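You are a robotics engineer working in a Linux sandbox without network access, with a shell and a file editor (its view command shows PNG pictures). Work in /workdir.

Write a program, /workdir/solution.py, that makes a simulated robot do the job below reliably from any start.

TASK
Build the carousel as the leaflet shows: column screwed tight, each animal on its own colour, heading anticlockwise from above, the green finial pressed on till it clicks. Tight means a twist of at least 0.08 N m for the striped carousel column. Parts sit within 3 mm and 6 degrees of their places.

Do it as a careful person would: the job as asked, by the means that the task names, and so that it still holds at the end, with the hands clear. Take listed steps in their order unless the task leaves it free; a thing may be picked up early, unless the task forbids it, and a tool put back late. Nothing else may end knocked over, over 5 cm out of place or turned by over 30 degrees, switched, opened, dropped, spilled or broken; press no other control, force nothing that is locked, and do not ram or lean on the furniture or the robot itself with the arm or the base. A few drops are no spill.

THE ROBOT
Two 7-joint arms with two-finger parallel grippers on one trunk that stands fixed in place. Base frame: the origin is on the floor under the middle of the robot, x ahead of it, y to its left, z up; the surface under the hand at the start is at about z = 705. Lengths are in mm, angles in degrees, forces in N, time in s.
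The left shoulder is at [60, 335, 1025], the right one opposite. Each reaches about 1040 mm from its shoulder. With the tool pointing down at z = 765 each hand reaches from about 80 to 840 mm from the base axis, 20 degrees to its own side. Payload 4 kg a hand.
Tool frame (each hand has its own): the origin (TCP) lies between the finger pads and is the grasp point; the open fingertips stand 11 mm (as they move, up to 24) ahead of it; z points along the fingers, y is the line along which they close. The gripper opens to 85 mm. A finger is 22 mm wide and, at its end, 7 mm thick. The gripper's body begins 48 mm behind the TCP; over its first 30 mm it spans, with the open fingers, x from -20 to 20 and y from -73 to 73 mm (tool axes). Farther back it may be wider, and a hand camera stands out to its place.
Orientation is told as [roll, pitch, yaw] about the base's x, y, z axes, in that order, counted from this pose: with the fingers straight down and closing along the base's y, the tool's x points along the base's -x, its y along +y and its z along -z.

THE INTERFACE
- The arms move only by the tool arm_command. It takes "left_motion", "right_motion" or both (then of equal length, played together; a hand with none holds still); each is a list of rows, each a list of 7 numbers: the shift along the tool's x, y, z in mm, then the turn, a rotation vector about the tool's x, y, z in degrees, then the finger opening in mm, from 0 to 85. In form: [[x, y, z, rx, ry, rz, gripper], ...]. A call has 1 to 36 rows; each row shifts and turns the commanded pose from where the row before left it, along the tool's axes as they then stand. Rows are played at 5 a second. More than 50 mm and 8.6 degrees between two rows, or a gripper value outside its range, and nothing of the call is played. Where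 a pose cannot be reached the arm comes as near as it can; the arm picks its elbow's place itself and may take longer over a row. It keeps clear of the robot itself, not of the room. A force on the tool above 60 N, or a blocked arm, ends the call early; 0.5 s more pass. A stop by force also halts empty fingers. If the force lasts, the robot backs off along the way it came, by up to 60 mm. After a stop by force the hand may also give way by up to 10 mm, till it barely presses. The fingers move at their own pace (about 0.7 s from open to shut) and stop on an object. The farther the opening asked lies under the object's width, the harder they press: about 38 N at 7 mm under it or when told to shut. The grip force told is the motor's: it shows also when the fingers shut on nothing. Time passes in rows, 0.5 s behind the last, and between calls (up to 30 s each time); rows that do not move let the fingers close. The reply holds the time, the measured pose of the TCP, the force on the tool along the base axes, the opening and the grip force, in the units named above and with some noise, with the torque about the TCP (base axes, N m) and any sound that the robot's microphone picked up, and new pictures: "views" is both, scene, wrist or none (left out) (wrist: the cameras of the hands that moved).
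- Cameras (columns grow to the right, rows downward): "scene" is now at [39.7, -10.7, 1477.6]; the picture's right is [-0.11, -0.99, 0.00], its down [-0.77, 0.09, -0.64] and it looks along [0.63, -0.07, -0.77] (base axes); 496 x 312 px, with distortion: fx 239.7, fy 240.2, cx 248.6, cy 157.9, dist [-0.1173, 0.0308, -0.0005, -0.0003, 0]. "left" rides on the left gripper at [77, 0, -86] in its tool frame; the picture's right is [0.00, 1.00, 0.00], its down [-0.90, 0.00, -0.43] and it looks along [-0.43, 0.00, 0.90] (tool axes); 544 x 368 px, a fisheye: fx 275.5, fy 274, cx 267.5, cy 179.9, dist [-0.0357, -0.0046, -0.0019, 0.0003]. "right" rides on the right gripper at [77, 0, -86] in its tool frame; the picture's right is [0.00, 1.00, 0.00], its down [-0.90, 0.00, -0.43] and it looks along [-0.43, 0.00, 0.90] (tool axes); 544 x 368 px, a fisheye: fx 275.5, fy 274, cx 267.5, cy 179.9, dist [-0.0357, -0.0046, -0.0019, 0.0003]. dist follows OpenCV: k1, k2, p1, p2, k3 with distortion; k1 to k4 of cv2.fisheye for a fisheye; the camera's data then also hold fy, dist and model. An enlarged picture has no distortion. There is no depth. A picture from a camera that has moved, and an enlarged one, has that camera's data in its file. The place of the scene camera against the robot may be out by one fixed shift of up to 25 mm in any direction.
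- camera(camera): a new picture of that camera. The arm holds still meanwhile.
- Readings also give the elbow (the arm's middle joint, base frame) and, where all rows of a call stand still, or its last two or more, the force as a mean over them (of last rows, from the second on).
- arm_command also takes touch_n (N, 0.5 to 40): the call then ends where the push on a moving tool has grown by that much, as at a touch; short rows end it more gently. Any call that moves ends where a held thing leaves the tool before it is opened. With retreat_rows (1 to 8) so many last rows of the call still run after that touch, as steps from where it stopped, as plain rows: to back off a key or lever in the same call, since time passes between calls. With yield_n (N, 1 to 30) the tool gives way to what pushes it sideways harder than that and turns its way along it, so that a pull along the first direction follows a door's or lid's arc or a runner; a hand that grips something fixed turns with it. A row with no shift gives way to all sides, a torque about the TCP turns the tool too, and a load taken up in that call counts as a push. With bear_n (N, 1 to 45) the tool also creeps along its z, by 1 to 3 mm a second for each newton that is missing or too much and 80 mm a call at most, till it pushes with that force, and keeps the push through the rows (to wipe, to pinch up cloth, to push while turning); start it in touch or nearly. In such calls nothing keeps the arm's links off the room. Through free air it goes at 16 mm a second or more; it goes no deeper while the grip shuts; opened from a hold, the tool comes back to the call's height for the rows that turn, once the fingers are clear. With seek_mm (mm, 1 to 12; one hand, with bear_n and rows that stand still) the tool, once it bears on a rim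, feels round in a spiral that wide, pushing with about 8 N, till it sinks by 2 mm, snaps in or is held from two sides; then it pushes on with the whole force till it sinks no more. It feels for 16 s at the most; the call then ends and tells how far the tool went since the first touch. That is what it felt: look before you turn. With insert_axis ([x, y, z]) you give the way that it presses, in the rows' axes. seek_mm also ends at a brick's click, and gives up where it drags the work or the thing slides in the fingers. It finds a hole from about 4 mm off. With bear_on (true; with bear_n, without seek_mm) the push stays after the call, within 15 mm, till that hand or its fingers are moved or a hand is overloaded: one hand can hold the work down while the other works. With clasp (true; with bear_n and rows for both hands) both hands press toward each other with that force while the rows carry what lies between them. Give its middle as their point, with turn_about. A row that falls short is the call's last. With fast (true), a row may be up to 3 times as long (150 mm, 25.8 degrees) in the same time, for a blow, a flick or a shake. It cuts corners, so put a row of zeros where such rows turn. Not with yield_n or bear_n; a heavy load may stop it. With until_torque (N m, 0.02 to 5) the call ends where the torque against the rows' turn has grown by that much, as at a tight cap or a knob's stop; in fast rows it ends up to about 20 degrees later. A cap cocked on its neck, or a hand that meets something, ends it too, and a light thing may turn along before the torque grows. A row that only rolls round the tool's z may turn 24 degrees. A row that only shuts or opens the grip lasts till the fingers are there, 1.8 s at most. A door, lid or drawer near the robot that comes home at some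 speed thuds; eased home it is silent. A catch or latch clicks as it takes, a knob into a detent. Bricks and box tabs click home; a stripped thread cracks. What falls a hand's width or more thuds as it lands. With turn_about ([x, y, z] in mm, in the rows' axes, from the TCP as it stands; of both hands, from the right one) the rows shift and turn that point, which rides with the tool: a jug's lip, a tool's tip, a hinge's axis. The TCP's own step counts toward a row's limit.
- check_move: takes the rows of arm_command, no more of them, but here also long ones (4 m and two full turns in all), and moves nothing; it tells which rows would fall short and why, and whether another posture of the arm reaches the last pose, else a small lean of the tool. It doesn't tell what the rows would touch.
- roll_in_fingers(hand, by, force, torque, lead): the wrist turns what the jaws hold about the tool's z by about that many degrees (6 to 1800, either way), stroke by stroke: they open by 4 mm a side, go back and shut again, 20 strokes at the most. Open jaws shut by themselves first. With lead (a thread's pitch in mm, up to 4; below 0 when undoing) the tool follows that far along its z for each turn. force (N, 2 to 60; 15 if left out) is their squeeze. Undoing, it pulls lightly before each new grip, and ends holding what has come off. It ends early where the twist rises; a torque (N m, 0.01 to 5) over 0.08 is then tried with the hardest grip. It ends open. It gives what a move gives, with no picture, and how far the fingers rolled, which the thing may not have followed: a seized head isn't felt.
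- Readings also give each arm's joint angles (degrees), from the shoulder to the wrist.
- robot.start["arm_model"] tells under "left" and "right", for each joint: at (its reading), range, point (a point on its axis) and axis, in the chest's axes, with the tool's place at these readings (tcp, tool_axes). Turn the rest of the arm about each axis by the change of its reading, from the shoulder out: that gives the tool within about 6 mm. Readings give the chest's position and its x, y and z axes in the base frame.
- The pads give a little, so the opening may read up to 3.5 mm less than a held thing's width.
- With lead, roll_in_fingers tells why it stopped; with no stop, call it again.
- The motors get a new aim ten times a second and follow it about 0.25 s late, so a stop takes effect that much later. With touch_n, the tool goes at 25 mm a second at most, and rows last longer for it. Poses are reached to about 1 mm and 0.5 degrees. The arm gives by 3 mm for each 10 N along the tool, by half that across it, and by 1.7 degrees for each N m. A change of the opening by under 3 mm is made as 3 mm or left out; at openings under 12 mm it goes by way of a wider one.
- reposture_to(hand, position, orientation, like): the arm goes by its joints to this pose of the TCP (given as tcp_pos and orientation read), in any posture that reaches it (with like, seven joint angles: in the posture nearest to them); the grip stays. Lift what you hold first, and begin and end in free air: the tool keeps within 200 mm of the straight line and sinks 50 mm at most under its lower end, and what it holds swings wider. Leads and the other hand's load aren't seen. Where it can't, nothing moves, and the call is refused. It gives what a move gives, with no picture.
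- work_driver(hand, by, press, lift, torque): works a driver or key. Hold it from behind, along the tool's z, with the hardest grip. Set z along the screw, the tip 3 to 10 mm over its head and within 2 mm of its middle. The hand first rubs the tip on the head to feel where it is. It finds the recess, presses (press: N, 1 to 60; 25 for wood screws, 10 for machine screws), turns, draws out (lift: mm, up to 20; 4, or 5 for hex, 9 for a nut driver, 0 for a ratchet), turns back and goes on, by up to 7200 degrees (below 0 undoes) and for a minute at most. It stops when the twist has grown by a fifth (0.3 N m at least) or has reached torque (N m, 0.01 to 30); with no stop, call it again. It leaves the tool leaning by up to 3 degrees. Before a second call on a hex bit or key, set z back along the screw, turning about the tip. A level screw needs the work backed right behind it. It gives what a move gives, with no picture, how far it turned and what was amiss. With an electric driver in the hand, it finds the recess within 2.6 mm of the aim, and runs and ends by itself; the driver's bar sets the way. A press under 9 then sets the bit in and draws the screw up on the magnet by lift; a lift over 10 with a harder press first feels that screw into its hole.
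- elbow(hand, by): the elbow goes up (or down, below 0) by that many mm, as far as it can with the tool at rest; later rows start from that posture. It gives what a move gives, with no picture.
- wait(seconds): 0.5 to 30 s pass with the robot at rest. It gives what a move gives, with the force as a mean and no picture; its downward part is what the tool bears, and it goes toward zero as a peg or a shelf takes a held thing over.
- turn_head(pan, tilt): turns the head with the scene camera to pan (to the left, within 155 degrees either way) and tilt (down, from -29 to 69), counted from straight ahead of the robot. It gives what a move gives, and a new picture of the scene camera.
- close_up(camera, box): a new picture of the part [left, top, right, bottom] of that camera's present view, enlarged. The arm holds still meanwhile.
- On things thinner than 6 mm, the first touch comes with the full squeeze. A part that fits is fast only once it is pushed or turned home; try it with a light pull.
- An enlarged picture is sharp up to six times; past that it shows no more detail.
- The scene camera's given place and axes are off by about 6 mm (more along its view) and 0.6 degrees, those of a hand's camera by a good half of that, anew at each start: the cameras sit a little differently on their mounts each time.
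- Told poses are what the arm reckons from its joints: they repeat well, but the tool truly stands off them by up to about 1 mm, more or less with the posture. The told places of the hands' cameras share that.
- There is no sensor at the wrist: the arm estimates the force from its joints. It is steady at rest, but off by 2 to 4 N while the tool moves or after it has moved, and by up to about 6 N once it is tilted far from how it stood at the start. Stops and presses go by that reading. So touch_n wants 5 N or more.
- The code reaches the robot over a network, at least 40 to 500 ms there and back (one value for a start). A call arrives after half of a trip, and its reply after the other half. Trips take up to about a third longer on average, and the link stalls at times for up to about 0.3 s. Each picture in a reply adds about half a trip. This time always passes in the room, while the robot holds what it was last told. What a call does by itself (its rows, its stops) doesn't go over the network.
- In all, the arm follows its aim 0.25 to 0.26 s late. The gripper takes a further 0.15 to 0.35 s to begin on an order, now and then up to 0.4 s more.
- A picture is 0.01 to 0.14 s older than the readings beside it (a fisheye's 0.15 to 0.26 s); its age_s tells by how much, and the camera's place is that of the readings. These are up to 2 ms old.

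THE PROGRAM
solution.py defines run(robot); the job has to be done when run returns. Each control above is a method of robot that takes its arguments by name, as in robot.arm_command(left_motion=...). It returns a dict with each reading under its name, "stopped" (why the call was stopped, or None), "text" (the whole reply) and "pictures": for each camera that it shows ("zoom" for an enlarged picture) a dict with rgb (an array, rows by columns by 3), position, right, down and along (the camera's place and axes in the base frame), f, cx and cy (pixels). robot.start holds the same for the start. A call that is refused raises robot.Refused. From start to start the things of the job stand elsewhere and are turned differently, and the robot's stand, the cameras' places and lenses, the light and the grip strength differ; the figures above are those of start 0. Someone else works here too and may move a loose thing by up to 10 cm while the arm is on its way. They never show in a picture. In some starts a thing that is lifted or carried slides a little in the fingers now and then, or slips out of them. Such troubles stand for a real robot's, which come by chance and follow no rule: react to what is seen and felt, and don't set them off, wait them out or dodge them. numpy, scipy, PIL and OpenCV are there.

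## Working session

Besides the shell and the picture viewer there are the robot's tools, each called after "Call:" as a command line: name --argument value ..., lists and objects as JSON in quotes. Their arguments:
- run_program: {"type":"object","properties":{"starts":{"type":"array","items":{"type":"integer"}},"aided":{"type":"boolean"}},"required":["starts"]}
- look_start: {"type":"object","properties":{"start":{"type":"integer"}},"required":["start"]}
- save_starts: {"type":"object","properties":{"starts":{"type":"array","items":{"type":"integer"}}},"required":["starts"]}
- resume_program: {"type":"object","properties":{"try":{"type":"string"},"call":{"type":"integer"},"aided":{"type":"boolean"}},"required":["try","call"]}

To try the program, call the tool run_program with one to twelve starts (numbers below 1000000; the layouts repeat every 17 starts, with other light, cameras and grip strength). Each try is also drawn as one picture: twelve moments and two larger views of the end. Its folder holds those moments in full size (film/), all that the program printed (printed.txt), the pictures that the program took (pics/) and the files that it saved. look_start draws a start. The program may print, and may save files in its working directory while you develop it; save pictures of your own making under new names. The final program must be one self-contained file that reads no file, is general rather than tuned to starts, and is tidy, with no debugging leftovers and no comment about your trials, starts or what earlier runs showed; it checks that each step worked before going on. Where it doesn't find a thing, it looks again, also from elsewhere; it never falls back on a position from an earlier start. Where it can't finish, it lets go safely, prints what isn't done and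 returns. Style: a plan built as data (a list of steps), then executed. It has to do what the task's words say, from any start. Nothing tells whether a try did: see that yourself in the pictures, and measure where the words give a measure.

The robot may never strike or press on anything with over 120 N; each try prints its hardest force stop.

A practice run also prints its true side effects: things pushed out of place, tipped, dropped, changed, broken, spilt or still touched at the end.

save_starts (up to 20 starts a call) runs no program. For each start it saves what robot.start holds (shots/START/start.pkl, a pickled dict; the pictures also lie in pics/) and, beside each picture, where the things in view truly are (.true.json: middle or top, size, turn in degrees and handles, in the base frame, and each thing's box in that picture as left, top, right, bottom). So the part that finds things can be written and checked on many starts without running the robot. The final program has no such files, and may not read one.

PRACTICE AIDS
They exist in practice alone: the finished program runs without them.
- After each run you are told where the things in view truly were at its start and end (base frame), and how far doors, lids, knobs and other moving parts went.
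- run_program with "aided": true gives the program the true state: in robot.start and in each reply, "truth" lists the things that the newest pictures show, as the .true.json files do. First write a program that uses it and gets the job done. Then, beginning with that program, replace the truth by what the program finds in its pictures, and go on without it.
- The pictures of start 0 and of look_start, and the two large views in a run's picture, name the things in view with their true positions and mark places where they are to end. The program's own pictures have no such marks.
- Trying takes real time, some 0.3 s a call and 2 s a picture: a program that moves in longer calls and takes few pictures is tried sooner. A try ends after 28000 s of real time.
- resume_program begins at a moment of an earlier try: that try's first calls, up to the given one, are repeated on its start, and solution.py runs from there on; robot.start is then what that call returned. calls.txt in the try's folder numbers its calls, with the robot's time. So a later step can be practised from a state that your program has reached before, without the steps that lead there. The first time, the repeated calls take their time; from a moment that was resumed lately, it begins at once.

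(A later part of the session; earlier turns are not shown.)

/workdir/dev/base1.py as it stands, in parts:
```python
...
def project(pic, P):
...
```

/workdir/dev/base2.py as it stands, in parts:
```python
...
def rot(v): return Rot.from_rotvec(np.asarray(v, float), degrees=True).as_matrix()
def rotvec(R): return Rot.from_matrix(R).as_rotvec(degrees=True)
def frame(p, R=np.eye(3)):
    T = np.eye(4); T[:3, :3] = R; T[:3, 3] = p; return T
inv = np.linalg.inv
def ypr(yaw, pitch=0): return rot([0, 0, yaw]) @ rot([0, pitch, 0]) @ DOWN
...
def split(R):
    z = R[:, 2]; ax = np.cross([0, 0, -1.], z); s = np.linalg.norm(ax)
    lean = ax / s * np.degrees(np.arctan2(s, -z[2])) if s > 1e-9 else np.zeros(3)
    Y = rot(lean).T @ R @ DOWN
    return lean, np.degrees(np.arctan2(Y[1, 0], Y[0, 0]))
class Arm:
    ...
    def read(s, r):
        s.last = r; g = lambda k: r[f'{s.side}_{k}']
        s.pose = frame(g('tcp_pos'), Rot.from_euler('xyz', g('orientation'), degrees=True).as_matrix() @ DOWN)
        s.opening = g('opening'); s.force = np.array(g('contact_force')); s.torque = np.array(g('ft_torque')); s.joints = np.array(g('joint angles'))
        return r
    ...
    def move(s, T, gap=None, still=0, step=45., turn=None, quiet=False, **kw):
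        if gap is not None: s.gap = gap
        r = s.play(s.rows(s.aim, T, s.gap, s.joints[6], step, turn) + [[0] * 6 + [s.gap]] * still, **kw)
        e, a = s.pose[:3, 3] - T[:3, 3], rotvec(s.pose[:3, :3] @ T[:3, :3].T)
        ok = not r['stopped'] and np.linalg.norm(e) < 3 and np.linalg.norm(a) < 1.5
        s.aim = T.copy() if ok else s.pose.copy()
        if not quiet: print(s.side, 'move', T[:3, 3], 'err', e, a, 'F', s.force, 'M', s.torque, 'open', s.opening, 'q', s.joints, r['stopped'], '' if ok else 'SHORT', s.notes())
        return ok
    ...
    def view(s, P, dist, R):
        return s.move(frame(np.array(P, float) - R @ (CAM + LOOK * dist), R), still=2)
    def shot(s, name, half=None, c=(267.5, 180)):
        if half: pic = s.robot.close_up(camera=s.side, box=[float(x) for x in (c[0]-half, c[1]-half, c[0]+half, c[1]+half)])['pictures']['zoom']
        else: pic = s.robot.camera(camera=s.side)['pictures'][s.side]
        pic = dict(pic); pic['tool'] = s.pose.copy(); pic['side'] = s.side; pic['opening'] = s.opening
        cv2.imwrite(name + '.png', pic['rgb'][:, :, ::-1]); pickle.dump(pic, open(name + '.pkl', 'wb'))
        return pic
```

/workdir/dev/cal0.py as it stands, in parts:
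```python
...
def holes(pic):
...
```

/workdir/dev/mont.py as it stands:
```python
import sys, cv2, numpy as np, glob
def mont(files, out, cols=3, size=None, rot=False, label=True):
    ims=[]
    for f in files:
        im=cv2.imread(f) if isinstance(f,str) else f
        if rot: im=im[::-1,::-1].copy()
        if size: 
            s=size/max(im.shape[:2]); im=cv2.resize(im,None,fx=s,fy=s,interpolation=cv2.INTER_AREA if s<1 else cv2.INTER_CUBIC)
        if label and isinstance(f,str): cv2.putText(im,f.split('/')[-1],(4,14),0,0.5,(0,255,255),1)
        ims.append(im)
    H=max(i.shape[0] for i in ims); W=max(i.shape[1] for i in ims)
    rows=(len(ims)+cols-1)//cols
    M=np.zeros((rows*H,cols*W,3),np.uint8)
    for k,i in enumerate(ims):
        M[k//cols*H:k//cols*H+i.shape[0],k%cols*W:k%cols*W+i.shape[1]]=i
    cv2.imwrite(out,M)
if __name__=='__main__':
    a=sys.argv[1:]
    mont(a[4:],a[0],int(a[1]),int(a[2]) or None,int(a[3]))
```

View /workdir/tmp/m.png

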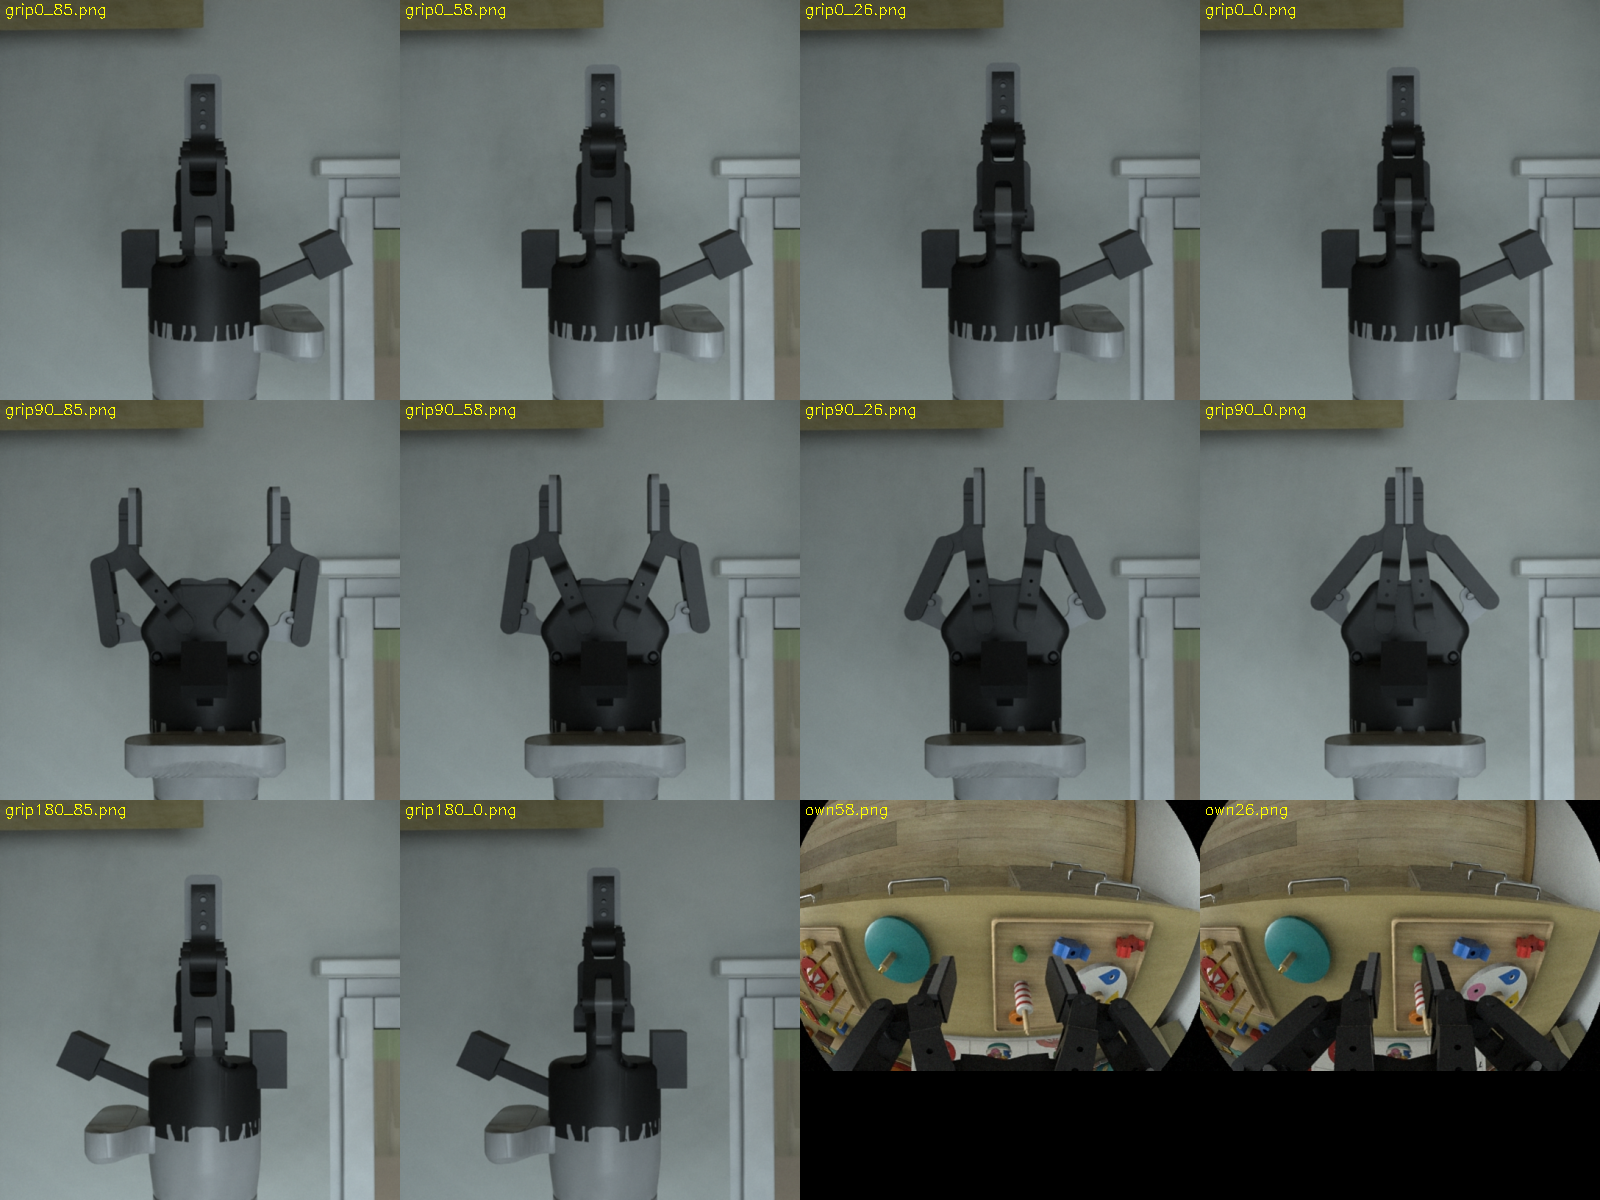

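View /workdir/tmp/m2.png

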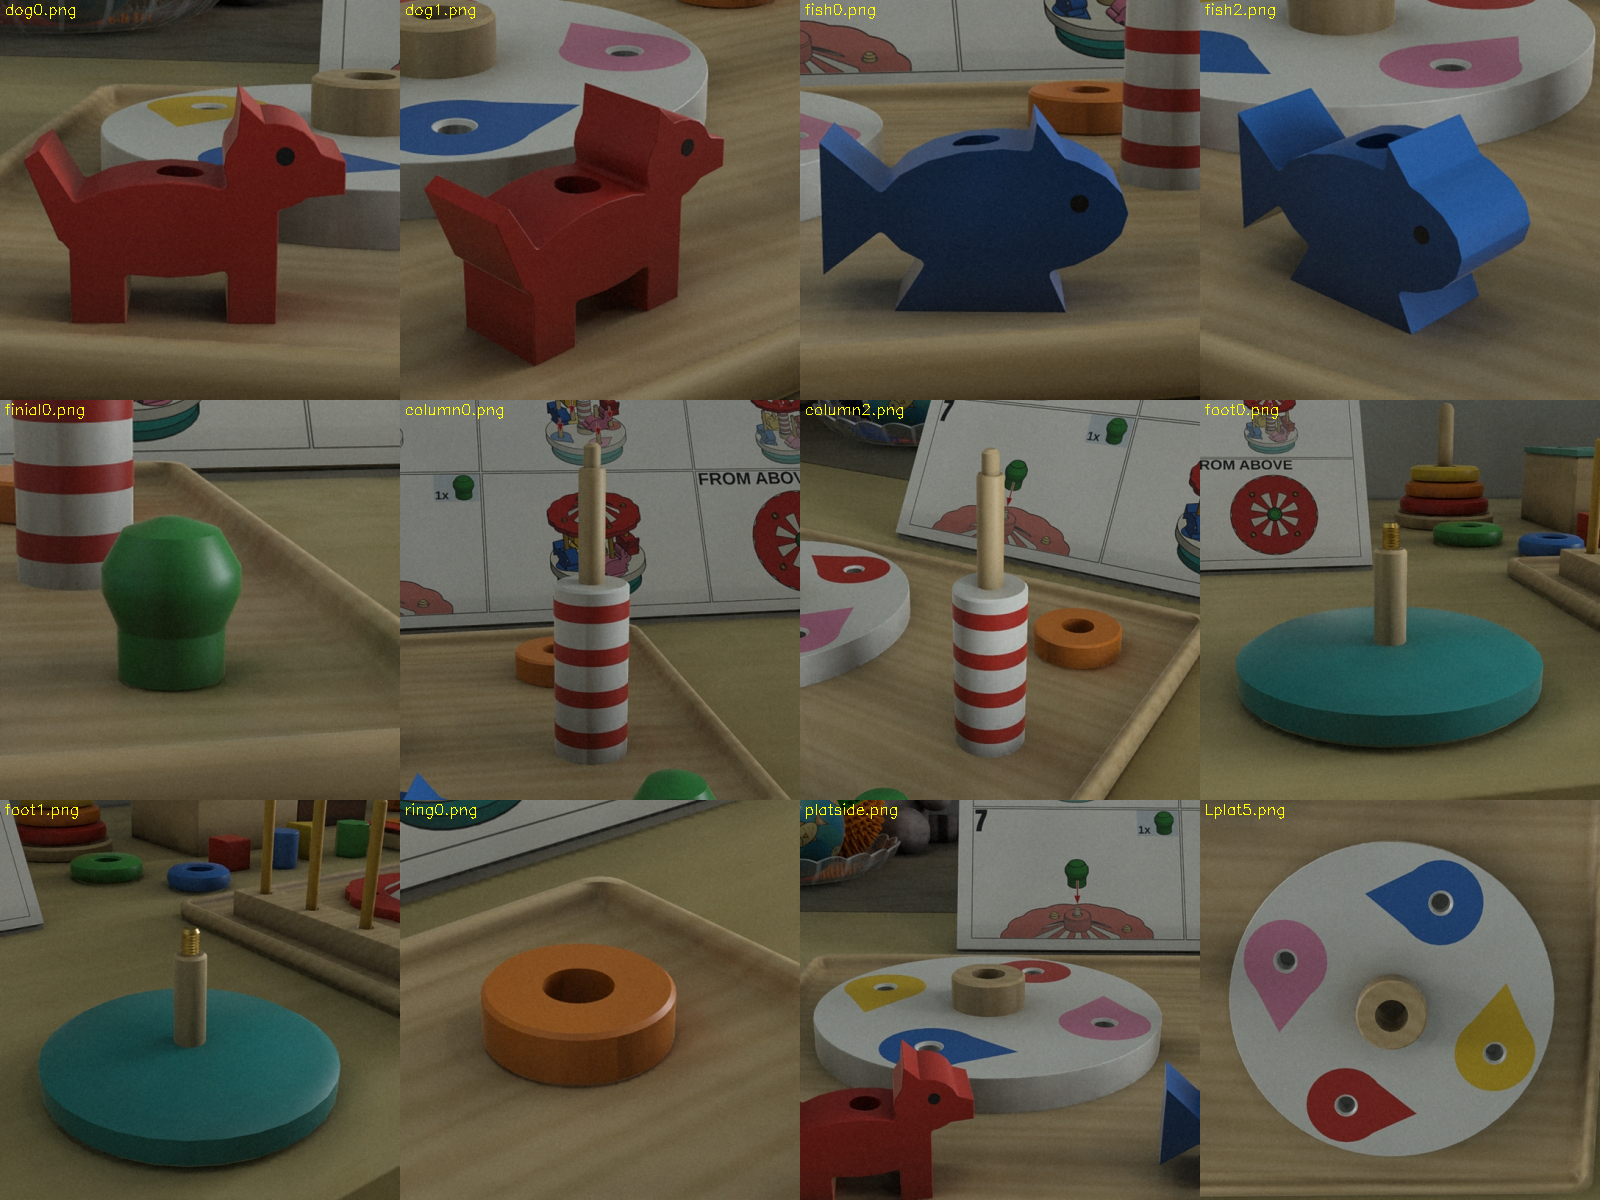

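```bash
cd /workdir && cat dev/base2.py > solution.py; cat >> solution.py <<'EOF'
def run(robot):
    L, R = Arm(robot, 'left'), Arm(robot, 'right')
    L.move(frame([400, 450, 1000], ypr(60)))
    P = [771, -484, 725]
    for k, (d, yaw, pitch) in enumerate([(270, -15, -5), (340, -15, -15), (270, -80, -10), (270, -140, 25), (270, -190, 25), (340, -190, 30), (270, -240, 25), (270, -300, -10)]):
        R.view(P, d, ypr(yaw, pitch)); R.shot(f'Rcan{k}', 90 * 270 / d)
    R.move(frame([600, -400, 950], ypr(-20)))
    for k, (yaw, pitch) in enumerate([(-20, 0), (-100, 0), (-180, 20)]):
        R.view([731, -154, 741], 270, ypr(yaw, pitch)); R.shot(f'Rfoot{k}', 90)
    R.view([731, -154, 765], 200, ypr(-30, -15)); R.shot(f'Rstud0', 45)
    R.view([662, -337, 775], 220, ypr(-90, 0)); R.shot(f'pole3', 55)
    R.view([712, -336, 775], 220, ypr(-150, 20)); R.shot(f'pole4', 55)
    R.move(frame([600, -400, 950], ypr(-20)))
    for nm, P, half, d, y0 in [('duck', [651, -426, 731], 45, 230, -3), ('rabbit', [656, -528, 733], 45, 230, 12)]:
        for j, (yaw, pitch) in enumerate([(y0, 10), (-30, -30), (30, -30), (y0, -50)]):
            R.view(P, d + 30 * (j == 0), ypr(yaw, pitch)); R.shot(f'{nm}{j}', half)
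        R.move(frame([600, -450, 950], ypr(-20)))
    R.view([771, -484, 735], 350, ypr(-10, -45)); R.shot('canside', 65)
    R.view([662, -337, 765], 260, ypr(-30, -45)); R.shot('pole0', 65)
    R.view([731, -154, 765], 250, ypr(-10, -50)); R.shot('Rstud1', 45)
EOF
```

```text
(no output)
```

Call:
run_program --starts '[4]'

```text
start 4: the program ran to its end; ended at 156 s after 62 calls; force stops 0; side effects: none; picture: runs/006_start4/film.png
truly, at the start (base frame, mm): carousel foot middle [731.0, -154.0, 741.0], turned -91.0 degrees; wooden spacer ring middle [806.0, 37.0, 717.0], turned -95.0 degrees; carousel platform middle [770.0, 191.0, 725.0], turned -75.0 degrees; carousel pole middle [662.0, -337.0, 761.0], turned -88.0 degrees; carousel pole middle [712.0, -336.0, 761.0], turned -88.0 degrees; carousel pole middle [762.0, -334.0, 761.0], turned -88.0 degrees; carousel pole middle [812.0, -333.0, 761.0], turned -88.0 degrees; carousel dog middle [656.0, 236.0, 732.0], turned -87.0 degrees; carousel duck middle [651.0, -426.0, 731.0], turned 87.0 degrees; carousel fish middle [648.0, 123.0, 729.0], turned -107.0 degrees; carousel rabbit middle [656.0, -528.0, 733.0], turned -78.0 degrees; carousel canopy middle [771.0, -484.0, 730.0], turned -78.0 degrees; striped carousel column middle [726.0, 45.0, 765.0], turned -95.0 degrees; carousel finial middle [651.0, 44.0, 724.0], turned -95.0 degrees; wooden play tray middle [740.0, -440.0, 718.0], turned -88.0 degrees; wooden play tray middle [736.0, 144.0, 712.0], turned -95.0 degrees
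truly, at the end (base frame, mm): carousel foot middle [731.0, -154.0, 741.0], turned -91.0 degrees; wooden spacer ring middle [806.0, 37.0, 717.0], turned -95.0 degrees; carousel platform middle [770.0, 191.0, 725.0], turned -75.0 degrees; carousel pole middle [662.0, -337.0, 761.0], turned -88.0 degrees; carousel pole middle [712.0, -336.0, 761.0], turned -88.0 degrees; carousel pole middle [762.0, -334.0, 761.0], turned -88.0 degrees; carousel pole middle [812.0, -333.0, 761.0], turned -88.0 degrees; carousel dog middle [656.0, 236.0, 732.0], turned -87.0 degrees; carousel duck middle [651.0, -426.0, 731.0], turned 87.0 degrees; carousel fish middle [648.0, 123.0, 729.0], turned -107.0 degrees; carousel rabbit middle [656.0, -528.0, 733.0], turned -78.0 degrees; carousel canopy middle [771.0, -484.0, 730.0], turned -78.0 degrees; striped carousel column middle [726.0, 45.0, 765.0], turned -95.0 degrees; carousel finial middle [651.0, 44.0, 724.0], turned -95.0 degrees; left birch drawer middle [731.0, -156.0, 591.0], slid to 0.0 (shut 0.0, open 304.0); wooden play tray middle [736.0, 144.0, 712.0], turned -95.0 degrees
truly, parts that move: middle birch drawer slides from 0 (shut) to 304 (open) mm: 0 at the start, 0 to 0 on the way, 0 at the end; left birch drawer slides from 0 (shut) to 304 (open) mm: 0 at the start, 0 to 0 on the way, 0 at the end
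3 0.06 0.1 ] F [-0.6  0.6  1. ] M [-0.02 -0.11 -0.01] open 85.2 q [-28.4  42.6 -41.3  72.1  27.4  75.1 148. ] None  []
right move [ 643.18 -425.59  883.69] err [-0.18  0.19 -0.19] [0.2  0.09 0.07] F [-1.  -0.1  1.4] M [ 0.1  -0.24  0.05] open 85.2 q [-22.6  59.6 -40.2  50.   32.5  89.5 169.7] None  []
right move [ 582.17 -386.26  825.87] err [0.33 0.56 0.33] [-0.05  0.26  0.1 ] F [-0.8 -1.3  1. ] M [ 0.38 -0.08 -0.08] open 85.2 q [ 13.5  35.1  14.5 117.   65.7   8.5  83. ] None  []
right move [ 582.17 -465.74  825.87] err [ 0.13  0.54 -0.57] [ 0.1   0.17 -0.  ] F [-0.2  0.4  1.3] M [-0.12  0.04 -0.17] open 85.2 q [-27.4  38.9   2.1 106.4 -58.2  31.9 -71.3] None  []
right move [ 544.02 -420.39  792.97] err [ 0.58  0.89 -0.27] [ 0.06 -0.1  -0.02] F [-0.6  1.2  1.3] M [-0.03  0.12 -0.31] open 85.2 q [  0.5  51.3  24.3 142.3  23.2 -66.2 163. ] None  []
right move [ 600. -450.  950.] err [-0.6  0.3  0.6] [ 0.34 -0.23 -0.1 ] F [-1.8 -0.3  1.9] M [ 0.01 -0.23 -0.06] open 85.2 q [-36.6  46.2 -50.1  70.2  34.1  78.1 149.1] None  []
right move [ 648.34 -529.63  885.69] err [ 0.06  0.63 -0.39] [ 0.1   0.02 -0.12] F [-1.3 -0.1 -0.3] M [ 0.15 -0.17  0.08] open 85.2 q [  -7.9   59.5   27.9   42.2  -18.    90.1 -142.1] None  []
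right move [ 587.17 -488.26  827.87] err [0.13 1.06 0.23] [ 0.23 -0.13  0.15] F [-1.8  1.2  1.5] M [ 0.09 -0.18 -0.17] open 85.2 q [-24.8  37.1 -18.4 114.1  89.3  19.2  78.8] None  []
right move [ 587.17 -567.74  827.87] err [0.13 1.34 0.23] [-0.02 -0.13  0.15] F [0.7 0.8 0.5] M [-0.19  0.17 -0.17] open 85.2 q [-45.   44.5 -10.   93.6 -36.7  36.4 -82.6] None  []
right move [ 551.21 -550.27  794.97] err [0.59 1.27 0.03] [-0.  0. -0.] F [1.1 1.  1. ] M [-0.1   0.27 -0.29] open 85.2 q [-86.1  74.4 -64.5 119.5 -42.9 -17.6 -59. ] None  []
right move [ 600. -450.  950.] err [0.6 1.5 0.2] [-0.01 -0.32  0.2 ] F [-1.6 -0.8 -0.8] M [ 0.16 -0.29 -0.08] open 85.2 q [-41.2  53.  -67.   70.1  47.7  84.6 141.1] None  []
right move [ 559.94 -446.78  846.46] err [ 0.46  1.48 -0.26] [ 0.12 -0.12 -0.16] F [0.6 1.3 2.2] M [ 0.01  0.3  -0.4 ] open 85.2 q [-59.8  61.8 -70.6 133.6 134.2  58.5  73.7] None  []
right move [ 549.79 -272.21  846.17] err [0.11 1.61 0.23] [-0.11 -0.05 -0.17] F [-0.7 -0.6  1.5] M [ 0.3   0.02 -0.12] open 85.2 q [-13.7  63.4 -70.  124.4 108.4  93.2  39.7] None  []
right move [ 606.44 -132.04  832.03] err [0.76 1.14 0.07] [ 0.05 -0.11 -0.32] F [-1.4  1.   0.3] M [ 0.05 -0.15 -0.39] open 85.2 q [ -1.9  68.3 -65.3 115.3 122.5  87.7  50.8] None  []
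```

```bash
cd /workdir; R=runs/006_start4; grep -c SHORT $R/printed.txt; python3 dev/mont.py tmp/m2.png 4 400 1 $R/{Rcan0,Rcan5,canside,Rfoot2,Rstud0,Rstud1,pole0,pole3,pole4,duck3,rabbit3,rabbit1}.png
```

```text
0
```

View /workdir/tmp/m2.png

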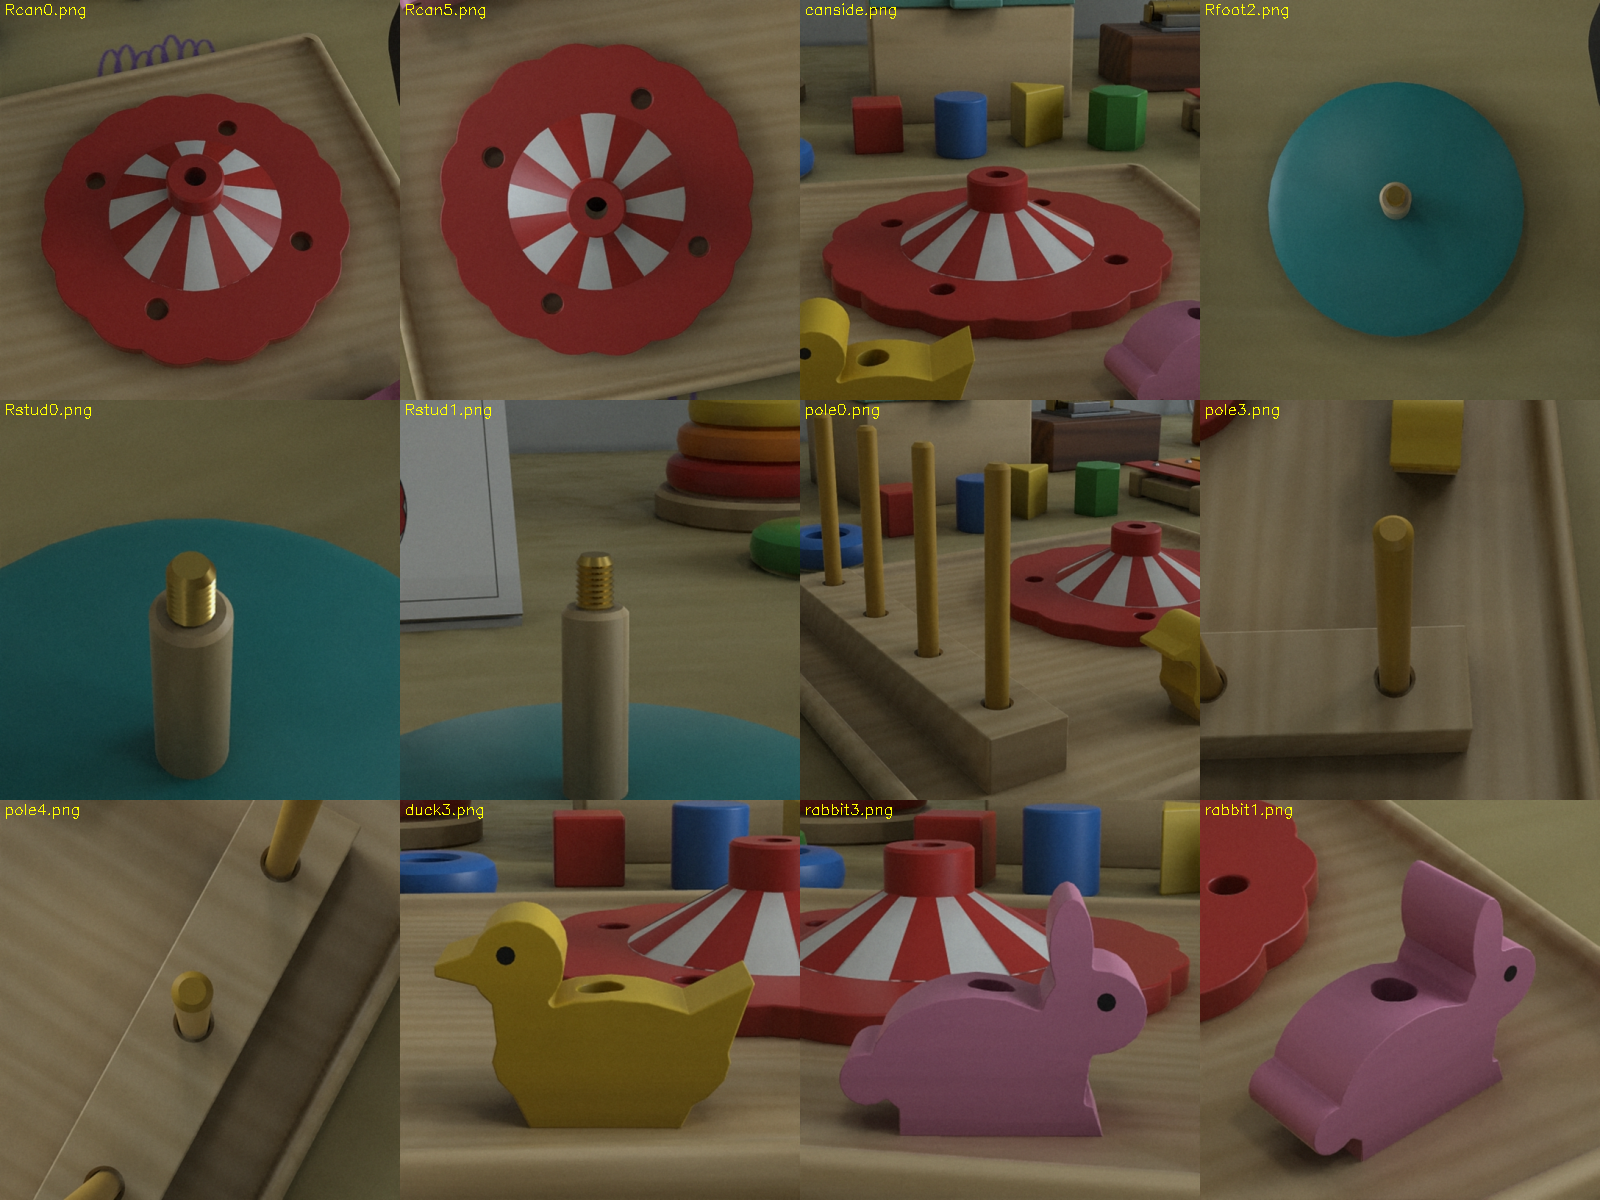

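```bash
cd /workdir; cat > dev/t1.py <<'EOF'
import sys, glob, json; sys.path.insert(0,'dev')
from base2 import *
from base1 import project
for pat in ['runs/005_start10/[Ldf]*.pkl','runs/006_start4/*.pkl']:
    A=[]
    for f in sorted(glob.glob(pat)):
        p=pickle.load(open(f,'rb')); C=frame(p['position'],np.stack([p['right'],p['down'],p['along']],1))
        D=inv(p['tool'])@C; A.append(np.r_[D[:3,3],rotvec(D[:3,:3]),D[:3,2]*100])
    print(np.mean(A,0),np.std(A,0))
for s in range(0,17,3):
    d=pickle.load(open(f'shots/{s}/start.pkl','rb'))
    for h in ('left','right'):
        p=d['pictures'][h]; print(s,h,p['position']-d[h+'_tcp_pos'],p['along']*100,p['f'],p['cx'],p['cy'],p['rgb'].shape,end=' | ')
    print(d['pictures']['scene']['f'])
# colours
import collections
S=collections.defaultdict(list)
for s in range(17):
    d=pickle.load(open(f'shots/{s}/start.pkl','rb'))
    for h in ('left','right'):
        p=d['pictures'][h]; T=json.load(open(f'shots/{s}/pics/000_{h}.true.json'))['things']
        def col(P,r=1):
            u=np.round(project(p,np.array(P,float))[0]).astype(int)
            if not(30<u[0]<510 and 5<u[1]<225): return None
            return np.median(p['rgb'][u[1]-r:u[1]+r+1,u[0]-r:u[0]+r+1].reshape(-1,3),0)+1
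        f=[t for t in T if 'foot' in t['name']]
        if not f: continue
        ref=col(np.array(f[0]['centre'])*[1,1,0]+[-85,0,705],4)
        if ref is None: continue
        lc=lambda c: np.array([np.log(c[0]/c[1]),np.log(c[2]/c[1]),np.log(c.sum())])
        S['table'].append(lc(ref))
        for t in T:
            n=t['name'].split()[-1]; P=np.array(t['centre'])
            if n=='foot': P=P+[-35,0,-22]
            if n=='canopy': P=P+[-64,0,-11]
            if n=='platform': P=P+[-26,0,0]
            if n=='tray': P=P+[-60,0,-4]
            if n=='ring': P=P+[-14,0,5]
            c=col(P,0 if n=='pole' else 1)
            if c is not None: S[n].append(lc(c)-lc(ref))
for n,v in S.items():
    v=np.array(v); print(n,len(v),np.median(v,0),np.percentile(v,10,0),np.percentile(v,90,0))
EOF
python3 dev/t1.py
```

```text
[ 76.62  -0.17 -86.87 -19.96 -19.99  88.35 -43.01  -0.03  90.28] [0.43 0.33 0.22 0.09 0.06 0.05 0.11 0.1  0.05]
[ 76.83  -0.15 -85.5  -20.01 -19.92  88.29 -43.     0.14  90.29] [0.34 0.35 0.22 0.05 0.11 0.06 0.09 0.14 0.04]
0 left [-77.1   0.3  87.1] [ 42.78   0.09 -90.39] 275.5 267.5 179.9 (368, 544, 3) | 0 right [-76.9   0.2  85.4] [ 42.77   0.04 -90.4 ] 275.5 267.5 179.9 (368, 544, 3) | 239.7
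3 left [-77.   -0.5  87.1] [ 43.12   0.09 -90.22] 275.5 267.5 179.9 (368, 544, 3) | 3 right [-76.5  -0.3  85.4] [ 43.06   0.07 -90.26] 275.5 267.5 179.9 (368, 544, 3) | 266.7
6 left [-76.7  -0.4  87.5] [ 43.03  -0.17 -90.27] 275.5 267.5 179.9 (368, 544, 3) | 6 right [-76.3   0.3  85.4] [ 43.03  -0.07 -90.27] 275.5 267.5 179.9 (368, 544, 3) | 243.5
9 left [-76.5  -0.2  87.3] [ 43.05   0.04 -90.26] 275.5 267.5 179.9 (368, 544, 3) | 9 right [-76.6   0.4  85.4] [ 43.06   0.03 -90.26] 275.5 267.5 179.9 (368, 544, 3) | 290.4
12 left [-77.6   0.   87.1] [ 43.07  -0.14 -90.25] 275.5 267.5 179.9 (368, 544, 3) | 12 right [-76.9  -0.1  85.6] [ 42.96  -0.01 -90.31] 275.5 267.5 179.9 (368, 544, 3) | 211.2
15 left [-76.7   0.6  87.6] [ 42.76  -0.25 -90.4 ] 275.5 267.5 179.9 (368, 544, 3) | 15 right [-77.4   0.3  85.2] [ 43.07  -0.17 -90.25] 275.5 267.5 179.9 (368, 544, 3) | 257.9
table 34 [ 0.11 -0.43  5.74] [ 0.06 -0.51  5.61] [ 0.17 -0.38  5.98]
foot 33 [-0.98  0.37 -0.35] [-1.14  0.35 -0.4 ] [-0.88  0.39 -0.26]
platform 20 [-0.08  0.33  0.13] [-0.1   0.3   0.01] [-0.05  0.36  0.36]
pole 74 [ 0.18 -0.48 -0.25] [ 0.08 -0.77 -0.53] [ 0.23 -0.05  0.06]
dog 21 [ 1.03  0.18 -0.68] [ 0.81 -0.63 -1.91] [ 2.34  0.27 -0.27]
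fish 27 [-0.71  0.9  -0.56] [-0.97  0.84 -1.31] [-0.54  1.05 -0.02]
canopy 23 [ 1.    0.26 -0.35] [ 0.75  0.2  -0.49] [ 1.15  0.31 -0.25]
finial 32 [-0.8  -0.28 -0.42] [-0.87 -0.34 -0.76] [-0.62 -0.15 -0.16]
tray 53 [ 0.06  0.08 -0.02] [-0.25  0.03 -0.33] [0.08 0.62 0.14]
duck 25 [ 0.13 -1.05 -0.36] [ 0.08 -3.03 -1.45] [ 0.35 -0.68  0.05]
rabbit 15 [ 0.46  0.61 -0.31] [ 0.34  0.56 -1.4 ] [1.07 0.91 0.13]
column 18 [-0.03  0.31  0.27] [-0.08  0.13 -0.15] [0.02 0.35 0.47]
ring 10 [ 0.46 -0.79 -0.29] [ 0.43 -0.96 -0.36] [ 0.5  -0.54 -0.05]
```

```bash
cd /workdir; cat > dev/t2.py <<'EOF'
import sys, glob, json; sys.path.insert(0,'dev')
from base2 import *
for f in sorted(glob.glob('runs/005_start10/Lplat*.pkl'))+sorted(glob.glob('runs/005_start10/own*.pkl'))+sorted(glob.glob('runs/005_start10/grip0*.pkl'))+sorted(glob.glob('runs/004_start16/plat??.pkl')):
    p=pickle.load(open(f,'rb')); C=frame(p['position'],np.stack([p['right'],p['down'],p['along']],1))
    T=p['tool'] if 'tool' in p else frame(p['tcp'],p['R'])
    N=frame([76.7,0,-86.9 if 'grip' not in f else -85.5],np.array([[0,1,0],[-.9028,0,-.43],[-.43,0,.9028]]).T)
    E=C@inv(N)
    D=inv(T)@E
    print(f[-12:],T[:3,3],'tool frame',D[:3,3],rotvec(D[:3,:3]),'base',E[:3,3]-T[:3,3],rotvec(E[:3,:3]@T[:3,:3].T))
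EOF
python3 dev/t2.py
```

```text
0/Lplat0.pkl [710.5 249.7 881.6] tool frame [ 0.44 -0.58 -0.36] [0.12 0.03 0.03] base [-0.44 -0.58  0.36] [-0.12  0.03 -0.03]
0/Lplat1.pkl [625.1 249.9 919.2] tool frame [-0.05 -0.5  -0.14] [ 0.05  0.08 -0.02] base [ 0.01 -0.5   0.15] [-0.06  0.08  0.01]
0/Lplat2.pkl [731.1 200.7 877.3] tool frame [ 0.38  0.28 -0.12] [-0.02  0.09  0.08] base [-0.39 -0.27  0.08] [-0.07  0.06 -0.08]
0/Lplat3.pkl [728.7 274.8 883.8] tool frame [0.47 0.58 0.26] [-0.13  0.   -0.03] base [-0.1  -0.79 -0.04] [-0.08  0.1  -0.03]
0/Lplat4.pkl [716.6 249.8 883.7] tool frame [ 0.11  0.2  -0.04] [-0.11 -0.12 -0.02] base [ 0.08 -0.2   0.09] [-0.11  0.12 -0.02]
0/Lplat5.pkl [658.8 249.9 937.2] tool frame [ 0.37  0.35 -0.12] [-0.1 -0.1 -0. ] base [ 0.2  -0.35  0.33] [-0.07  0.1  -0.06]
0/Lplat6.pkl [728.2 225.5 882.7] tool frame [-0.15  0.02 -0.49] [-0.04 -0.13  0.02] base [-0.21 -0.28  0.38] [-0.12  0.06 -0.03]
0/Lplat7.pkl [726.5 311.4 872.5] tool frame [-0.34 -0.67  0.12] [ 0.08 -0.07  0.03] base [-0.51 -0.56 -0.06] [-0.09  0.04 -0.04]
t10/own0.pkl [560.9  58.8 900.4] tool frame [ 0.48 -0.68 -0.07] [ 0.05  0.02 -0.01] base [-0.48 -0.68  0.07] [-0.05  0.02  0.01]
10/own26.pkl [560.9  58.8 900.4] tool frame [ 0.48 -0.68 -0.06] [ 0.05  0.02 -0.01] base [-0.48 -0.68  0.07] [-0.05  0.02  0.01]
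10/own58.pkl [560.9  58.8 900.4] tool frame [ 0.48 -0.68 -0.07] [ 0.05  0.02 -0.01] base [-0.48 -0.68  0.07] [-0.05  0.02  0.01]
10/own85.pkl [560.9  58.8 900.4] tool frame [ 0.48 -0.68 -0.07] [ 0.05  0.02 -0.01] base [-0.48 -0.68  0.07] [-0.05  0.02  0.01]
/grip0_0.pkl [ 560.2 -229.3  993. ] tool frame [ 1.29 -0.16 -0.59] [-0.01  0.17  0.04] base [ 0.16 -1.08 -0.92] [-0.17  0.05 -0.01]
grip0_26.pkl [ 560.2 -229.3  993. ] tool frame [ 1.29 -0.16 -0.59] [-0.01  0.17  0.04] base [ 0.16 -1.08 -0.92] [-0.17  0.05 -0.01]
grip0_58.pkl [ 560.2 -229.3  993. ] tool frame [ 1.29 -0.16 -0.59] [-0.01  0.17  0.04] base [ 0.16 -1.08 -0.92] [-0.17  0.05 -0.01]
grip0_85.pkl [ 560.2 -229.3  993. ] tool frame [ 1.2  -0.16 -0.63] [-0.01  0.17  0.04] base [ 0.15 -1.08 -0.82] [-0.17  0.04 -0.01]
6/plat00.pkl [588.2 402.5 883.3] tool frame [ 0.92 -0.33  0.16] [-0.01 -0.08  0.03] base [-0.92 -0.33 -0.16] [ 0.01 -0.08 -0.03]
6/plat01.pkl [645.1 402.6 886.9] tool frame [ 1.3  -0.56 -0.12] [-0.11 -0.1   0.06] base [-1.18 -0.57  0.55] [ 0.09 -0.1  -0.09]
6/plat02.pkl [554.4 402.4 956.4] tool frame [ 1.06 -0.32  0.38] [-0.05 -0.06  0.06] base [-1.06 -0.32 -0.39] [ 0.05 -0.06 -0.06]
6/plat03.pkl [549.5 402.4 868.2] tool frame [ 0.5  -0.45  0.33] [-0.03 -0.02  0.04] base [-0.4  -0.44 -0.45] [ 0.03 -0.02 -0.03]
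6/plat04.pkl [599.6 374.7 883.2] tool frame [ 1.1  -0.45  0.02] [ 0.04 -0.12  0.07] base [-0.46 -1.1  -0.02] [ 0.06 -0.12 -0.07]
6/plat05.pkl [627.2 363.7 882.7] tool frame [ 1.23 -0.25  0.28] [ 0.01 -0.14  0.07] base [ 0.25 -1.23 -0.28] [ 0.14 -0.01 -0.07]
6/plat06.pkl [626.8 419.9 887. ] tool frame [ 1.58 -0.13  0.44] [ 0.04 -0.07  0.06] base [ 0.13 -1.63  0.13] [ 0.07 -0.06 -0.04]
6/plat07.pkl [654.2 374.8 883.4] tool frame [ 1.18 -0.03  0.35] [ 0.05 -0.07  0.12] base [ 0.86 -0.81 -0.35] [ 0.08  0.02 -0.11]
6/plat08.pkl [665.9 402.6 883.3] tool frame [1.23 0.31 0.42] [ 0.03 -0.01  0.04] base [ 1.23 -0.31 -0.42] [ 0.03  0.01 -0.04]
6/plat09.pkl [608.9 402.  886.7] tool frame [1.53 0.18 0.29] [0.07 0.04 0.08] base [ 1.54 -0.18  0.24] [ 0.09 -0.04 -0.05]
6/plat10.pkl [616.3 401.6 966.7] tool frame [1.5 0.4 0.6] [0.06 0.03 0.08] base [ 1.61 -0.4  -0.05] [ 0.08 -0.03 -0.06]
6/plat11.pkl [654.2 429.5 883.4] tool frame [1.1  0.31 0.38] [-0.02  0.1   0.1 ] base [ 1.    0.57 -0.38] [ 0.06 -0.09 -0.1 ]
6/plat12.pkl [627.  440.1 884.1] tool frame [1.04 0.23 0.54] [-0.08 -0.    0.06] base [ 0.23  1.04 -0.54] [-0.   -0.08 -0.06]
```

```bash
cd /workdir; cat > dev/cal1.py <<'EOF'
import sys, glob; sys.path.insert(0,'dev')
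src=open('dev/cal0.py').read().split("obs=[holes")[0]; exec(src)
from base2 import frame, inv, rot, rotvec
N=frame([76.7,0,-86.9],np.array([[0,1,0],[-.9028,0,-.43],[-.43,0,.9028]]).T)
for pat,x0 in [('runs/004_start16/plat??.pkl',[627,402,725,-33]),('runs/005_start10/Lplat?.pkl',[749,250,725,-24])]:
  pics=[pickle.load(open(f,'rb')) for f in sorted(glob.glob(pat))]
  obs=[holes(p) for p in pics]
  for mode in ('cam','tcp','tcp_pos+cam_rot'):
    def told(p):
        C=frame(p['position'],np.stack([p['right'],p['down'],p['along']],1))
        T=p['tool'] if 'tool' in p else frame(p['tcp'],p['R'])
        if mode=='cam': return C
        if mode=='tcp': return T@N
        return frame(T[:3,3],(C@inv(N))[:3,:3])@N
    def corr(p,d):
        C=told(p)@frame(d[:3],rot(d[3:6])); q=dict(p); q['position']=C[:3,3]; q['right'],q['down'],q['along']=C[:3,:3].T; return q
    def model(x):
        a=np.radians(x[3]+90*np.arange(4)); return np.stack([x[0]+53*np.cos(a),x[1]+53*np.sin(a),np.full(4,x[2])],1)
    def res(x,idx): return np.concatenate([(project(corr(pics[k],x[4:]),model(x))-obs[k]).ravel() for k in idx])
    s=least_squares(res,x0+[0]*6,args=(range(len(pics)),)); X=s.x
    D=np.array([least_squares(lambda y:res(np.r_[y,X[4:]],[k]),X[:4]).x-X[:4] for k in range(len(pics))])
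    print(mode,X,'rms',np.sqrt(np.mean(s.fun**2)).round(2),'scatter',D.std(0))
EOF
python3 dev/cal1.py
```

```text
cam [627.31 401.91 725.79 -33.22  -3.75   5.02   6.99   0.24  -0.21   0.29] rms 0.37 scatter [0.09 0.15 0.21 0.02]
tcp [626.95 402.   724.97 -33.1   -3.96   4.19   7.42   0.35  -0.18   0.24] rms 0.27 scatter [0.07 0.11 0.14 0.02]
tcp_pos+cam_rot [627.11 402.18 725.01 -33.05  -4.17   4.09   7.43   0.34  -0.13   0.13] rms 0.26 scatter [0.07 0.11 0.13 0.02]
cam [748.67 249.05 725.84 -24.27  -3.     1.     2.85  -0.03  -0.04  -0.15] rms 0.24 scatter [0.07 0.12 0.09 0.02]
tcp [749.22 249.79 725.1  -23.99  -3.41   0.75   3.5   -0.03   0.04  -0.4 ] rms 0.26 scatter [0.07 0.11 0.13 0.03]
tcp_pos+cam_rot [749.08 249.49 724.72 -24.22  -3.07   0.32   3.81  -0.08  -0.04  -0.2 ] rms 0.27 scatter [0.09 0.12 0.15 0.02]
```

```bash
cd /workdir; cat > dev/geo.py <<'EOF'
import sys, glob; sys.path.insert(0,'dev')
from base2 import *
from scipy.optimize import least_squares
from scipy import ndimage as ni
from mont import mont
def N(side): return frame([76.7,0,-86.9 if side=='left' else -85.5],np.array([[0,1,0],[-.9028,0,-.43],[-.43,0,.9028]]).T)
def load(f): return pickle.load(open(f,'rb'))
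def cam(p,d): return p['tool']@N(p['side'])@frame(d[:3],rot(d[3:6]))
def proj(p,d,P):
    C=cam(p,d); Q=(np.asarray(P,float)-C[:3,3])@C[:3,:3]
    return np.stack([p['cx']+p['f']*Q[...,0]/Q[...,2],p['cy']+p['f']*Q[...,1]/Q[...,2]],-1)
def rect(p,d,O,ex,ey,xr,yr,s=10,step=5,gain=1.0):
    X,Y=np.meshgrid(np.arange(xr[0],xr[1],1/s),np.arange(yr[1],yr[0],-1/s))
    U=proj(p,d,np.array(O)+X[...,None]*np.array(ex)+Y[...,None]*np.array(ey)).astype(np.float32)
    im=cv2.remap(p['rgb'][:,:,::-1].copy(),U[...,0],U[...,1],cv2.INTER_CUBIC)
    im=np.clip(im*gain,0,255).astype(np.uint8); ov=im.copy()
    for x in range(int(np.ceil(xr[0]/step))*step,int(xr[1]),step):
        c=int(round((x-xr[0])*s)); cv2.line(ov,(c,0),(c,ov.shape[0]),(255,255,255),1)
        if x%(2*step)==0: cv2.putText(im,str(x),(c+2,im.shape[0]-4),0,.4,(0,255,255),1)
    for y in range(int(np.ceil(yr[0]/step))*step,int(yr[1]),step):
        c=int(round((yr[1]-y)*s)); cv2.line(ov,(0,c),(ov.shape[1],c),(255,255,255),1)
        if y%(2*step)==0: cv2.putText(im,str(y),(2,c-2),0,.4,(0,255,255),1)
    return cv2.addWeighted(im,.75,ov,.25,0)
dL=np.array([-3.41,0.75,3.5,-0.03,0.04,-0.4])
dR=np.zeros(6)
EOF
cat > dev/cal2.py <<'EOF'
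from geo import *
pics=[load(f) for f in sorted(glob.glob('runs/006_start4/Rcan?.pkl'))]
def holes(p,x,d):
    out=[]
    for k in range(4):
        a=np.radians(x[3]+90*k); c=np.array([x[0]+53*np.cos(a),x[1]+53*np.sin(a),x[2]])
        u=proj(p,d,c); img=cv2.GaussianBlur(p['rgb'].astype(np.float32),(0,0),.8); red=img[...,0]
        m=(red<0.62*np.median(red[int(u[1])-30:int(u[1])+30,int(u[0])-30:int(u[0])+30]))|(img[...,1]>.55*red)
        l,n=ni.label(m); cs=np.array(ni.center_of_mass(m,l,range(1,n+1)))[:,::-1]; sz=np.bincount(l.ravel())[1:]
        i=np.argmin(np.linalg.norm(cs-u,axis=1)+1e3*((sz<200)|(sz>1100)))
        cnt=max(cv2.findContours((l==i+1).astype(np.uint8),0,1)[0],key=len)
        out.append(cv2.fitEllipse(cnt)[0])
    return np.array(out)
x=np.array([771,-484,719,-33,0,0,0,0,0,0.])
def model(x):
    a=np.radians(x[3]+90*np.arange(4)); return np.stack([x[0]+53*np.cos(a),x[1]+53*np.sin(a),np.full(4,x[2])],1)
for it in range(3):
    obs=[holes(p,x,x[4:]) for p in pics]
    s=least_squares(lambda x:np.concatenate([(proj(p,x[4:],model(x))-o).ravel() for p,o in zip(pics,obs)]),x,loss='soft_l1'); x=s.x
    print(x,np.sqrt(np.mean(s.fun**2)))
EOF
python3 dev/cal2.py
```

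```text
[ 771.07 -484.07  719.    -32.99   -2.56    1.76    1.57    0.07    0.15   -0.43] 0.4352224712713065
[ 771.07 -484.07  719.    -32.99   -2.55    1.76    1.55    0.07    0.15   -0.43] 0.42828476069178667
[ 771.07 -484.07  719.    -32.99   -2.55    1.76    1.55    0.07    0.15   -0.43] 0.42828476069178667
```

```bash
cd /workdir; echo "dR=np.array([-2.55,1.76,1.55,.07,.15,-.43])" >> dev/geo.py; cat > dev/t3.py <<'EOF'
from geo import *
A='runs/005_start10/'; B='runs/006_start4/'
ims=[]
for f,d,c,yaw in [(A+'dog0',dL,[631,282],-81),(A+'fish0',dL,[635,168],-101),(B+'duck3',dR,[651,-426],87),(B+'rabbit3',dR,[656,-528],-78)]:
    ex=np.array([np.cos(np.radians(yaw)),np.sin(np.radians(yaw)),0]); ey=np.cross([0,0,1],ex)
    side=-np.sign(ey[0])
    ims.append(rect(load(f+'.pkl'),d,np.array(c+[711])+10*side*ey,ex,[0,0,1],(-33,33),(-3,48),12,gain=1.8))
mont(ims,'tmp/m.png',2)
ims=[]
for f,d,c,xr,yr,s in [(A+'finial0',dL,[646,90,711],(-16,16),(-5,32),15),(A+'column0',dL,[721,99,711],(-25,25),(-6,114),6.6),(B+'Rstud1',dR,[731,-154,705],(-15,15),(15,78),12.5),(B+'pole0',dR,[662,-337,711],(-20,20),(-6,106),7),(A+'ring0',dL,[801,100,711],(-24,24),(-12,26),9)]:
    p=load(f+'.pkl'); v=cam(p,d)[:3,3]-c; ex=np.cross([0,0,1],v); ex/=np.linalg.norm(ex)
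    ims.append(rect(p,d,c,ex,[0,0,1],xr,yr,s,gain=1.6))
H=max(i.shape[0] for i in ims); cv2.imwrite('tmp/m2.png',np.hstack([cv2.copyMakeBorder(i,0,H-i.shape[0],0,4,0) for i in ims]))
ims=[]
for f,d,c,xr,yr,s in [(A+'foot0',dL,[654,-120,705],(-70,70),(-25,45),5.5),(B+'canside',dR,[771,-484,711],(-78,78),(-25,45),5),(A+'platside',dL,[749,250,711],(-78,78),(-25,45),5)]:
    p=load(f+'.pkl'); v=cam(p,d)[:3,3]-c; ex=np.cross([0,0,1],v); ex/=np.linalg.norm(ex)
    ims.append(rect(p,d,c,ex,[0,0,1],xr,yr,s,gain=1.6))
r=lambda a: np.array([np.cos(np.radians(a)),np.sin(np.radians(a)),0])
m1=ims
ims=[rect(load(A+'Lplat5.pkl'),dL,[749.22,249.79,725.1],r(-24),r(66),(-20,78),(-30,50),8,gain=1.5),rect(load(B+'Rcan5.pkl'),dR,[771.07,-484.07,719],r(-33),r(57),(-20,78),(-30,50),8,gain=1.6)]
mont(m1,'tmp/a.png',2); mont(ims,'tmp/b.png',2); a,b=cv2.imread('tmp/a.png'),cv2.imread('tmp/b.png'); W=max(a.shape[1],b.shape[1])
cv2.imwrite('tmp/m3.png',np.vstack([cv2.copyMakeBorder(i,0,0,0,W-i.shape[1],0) for i in (a,b)]))
EOF
python3 dev/t3.py
```

```text
(no output)
```

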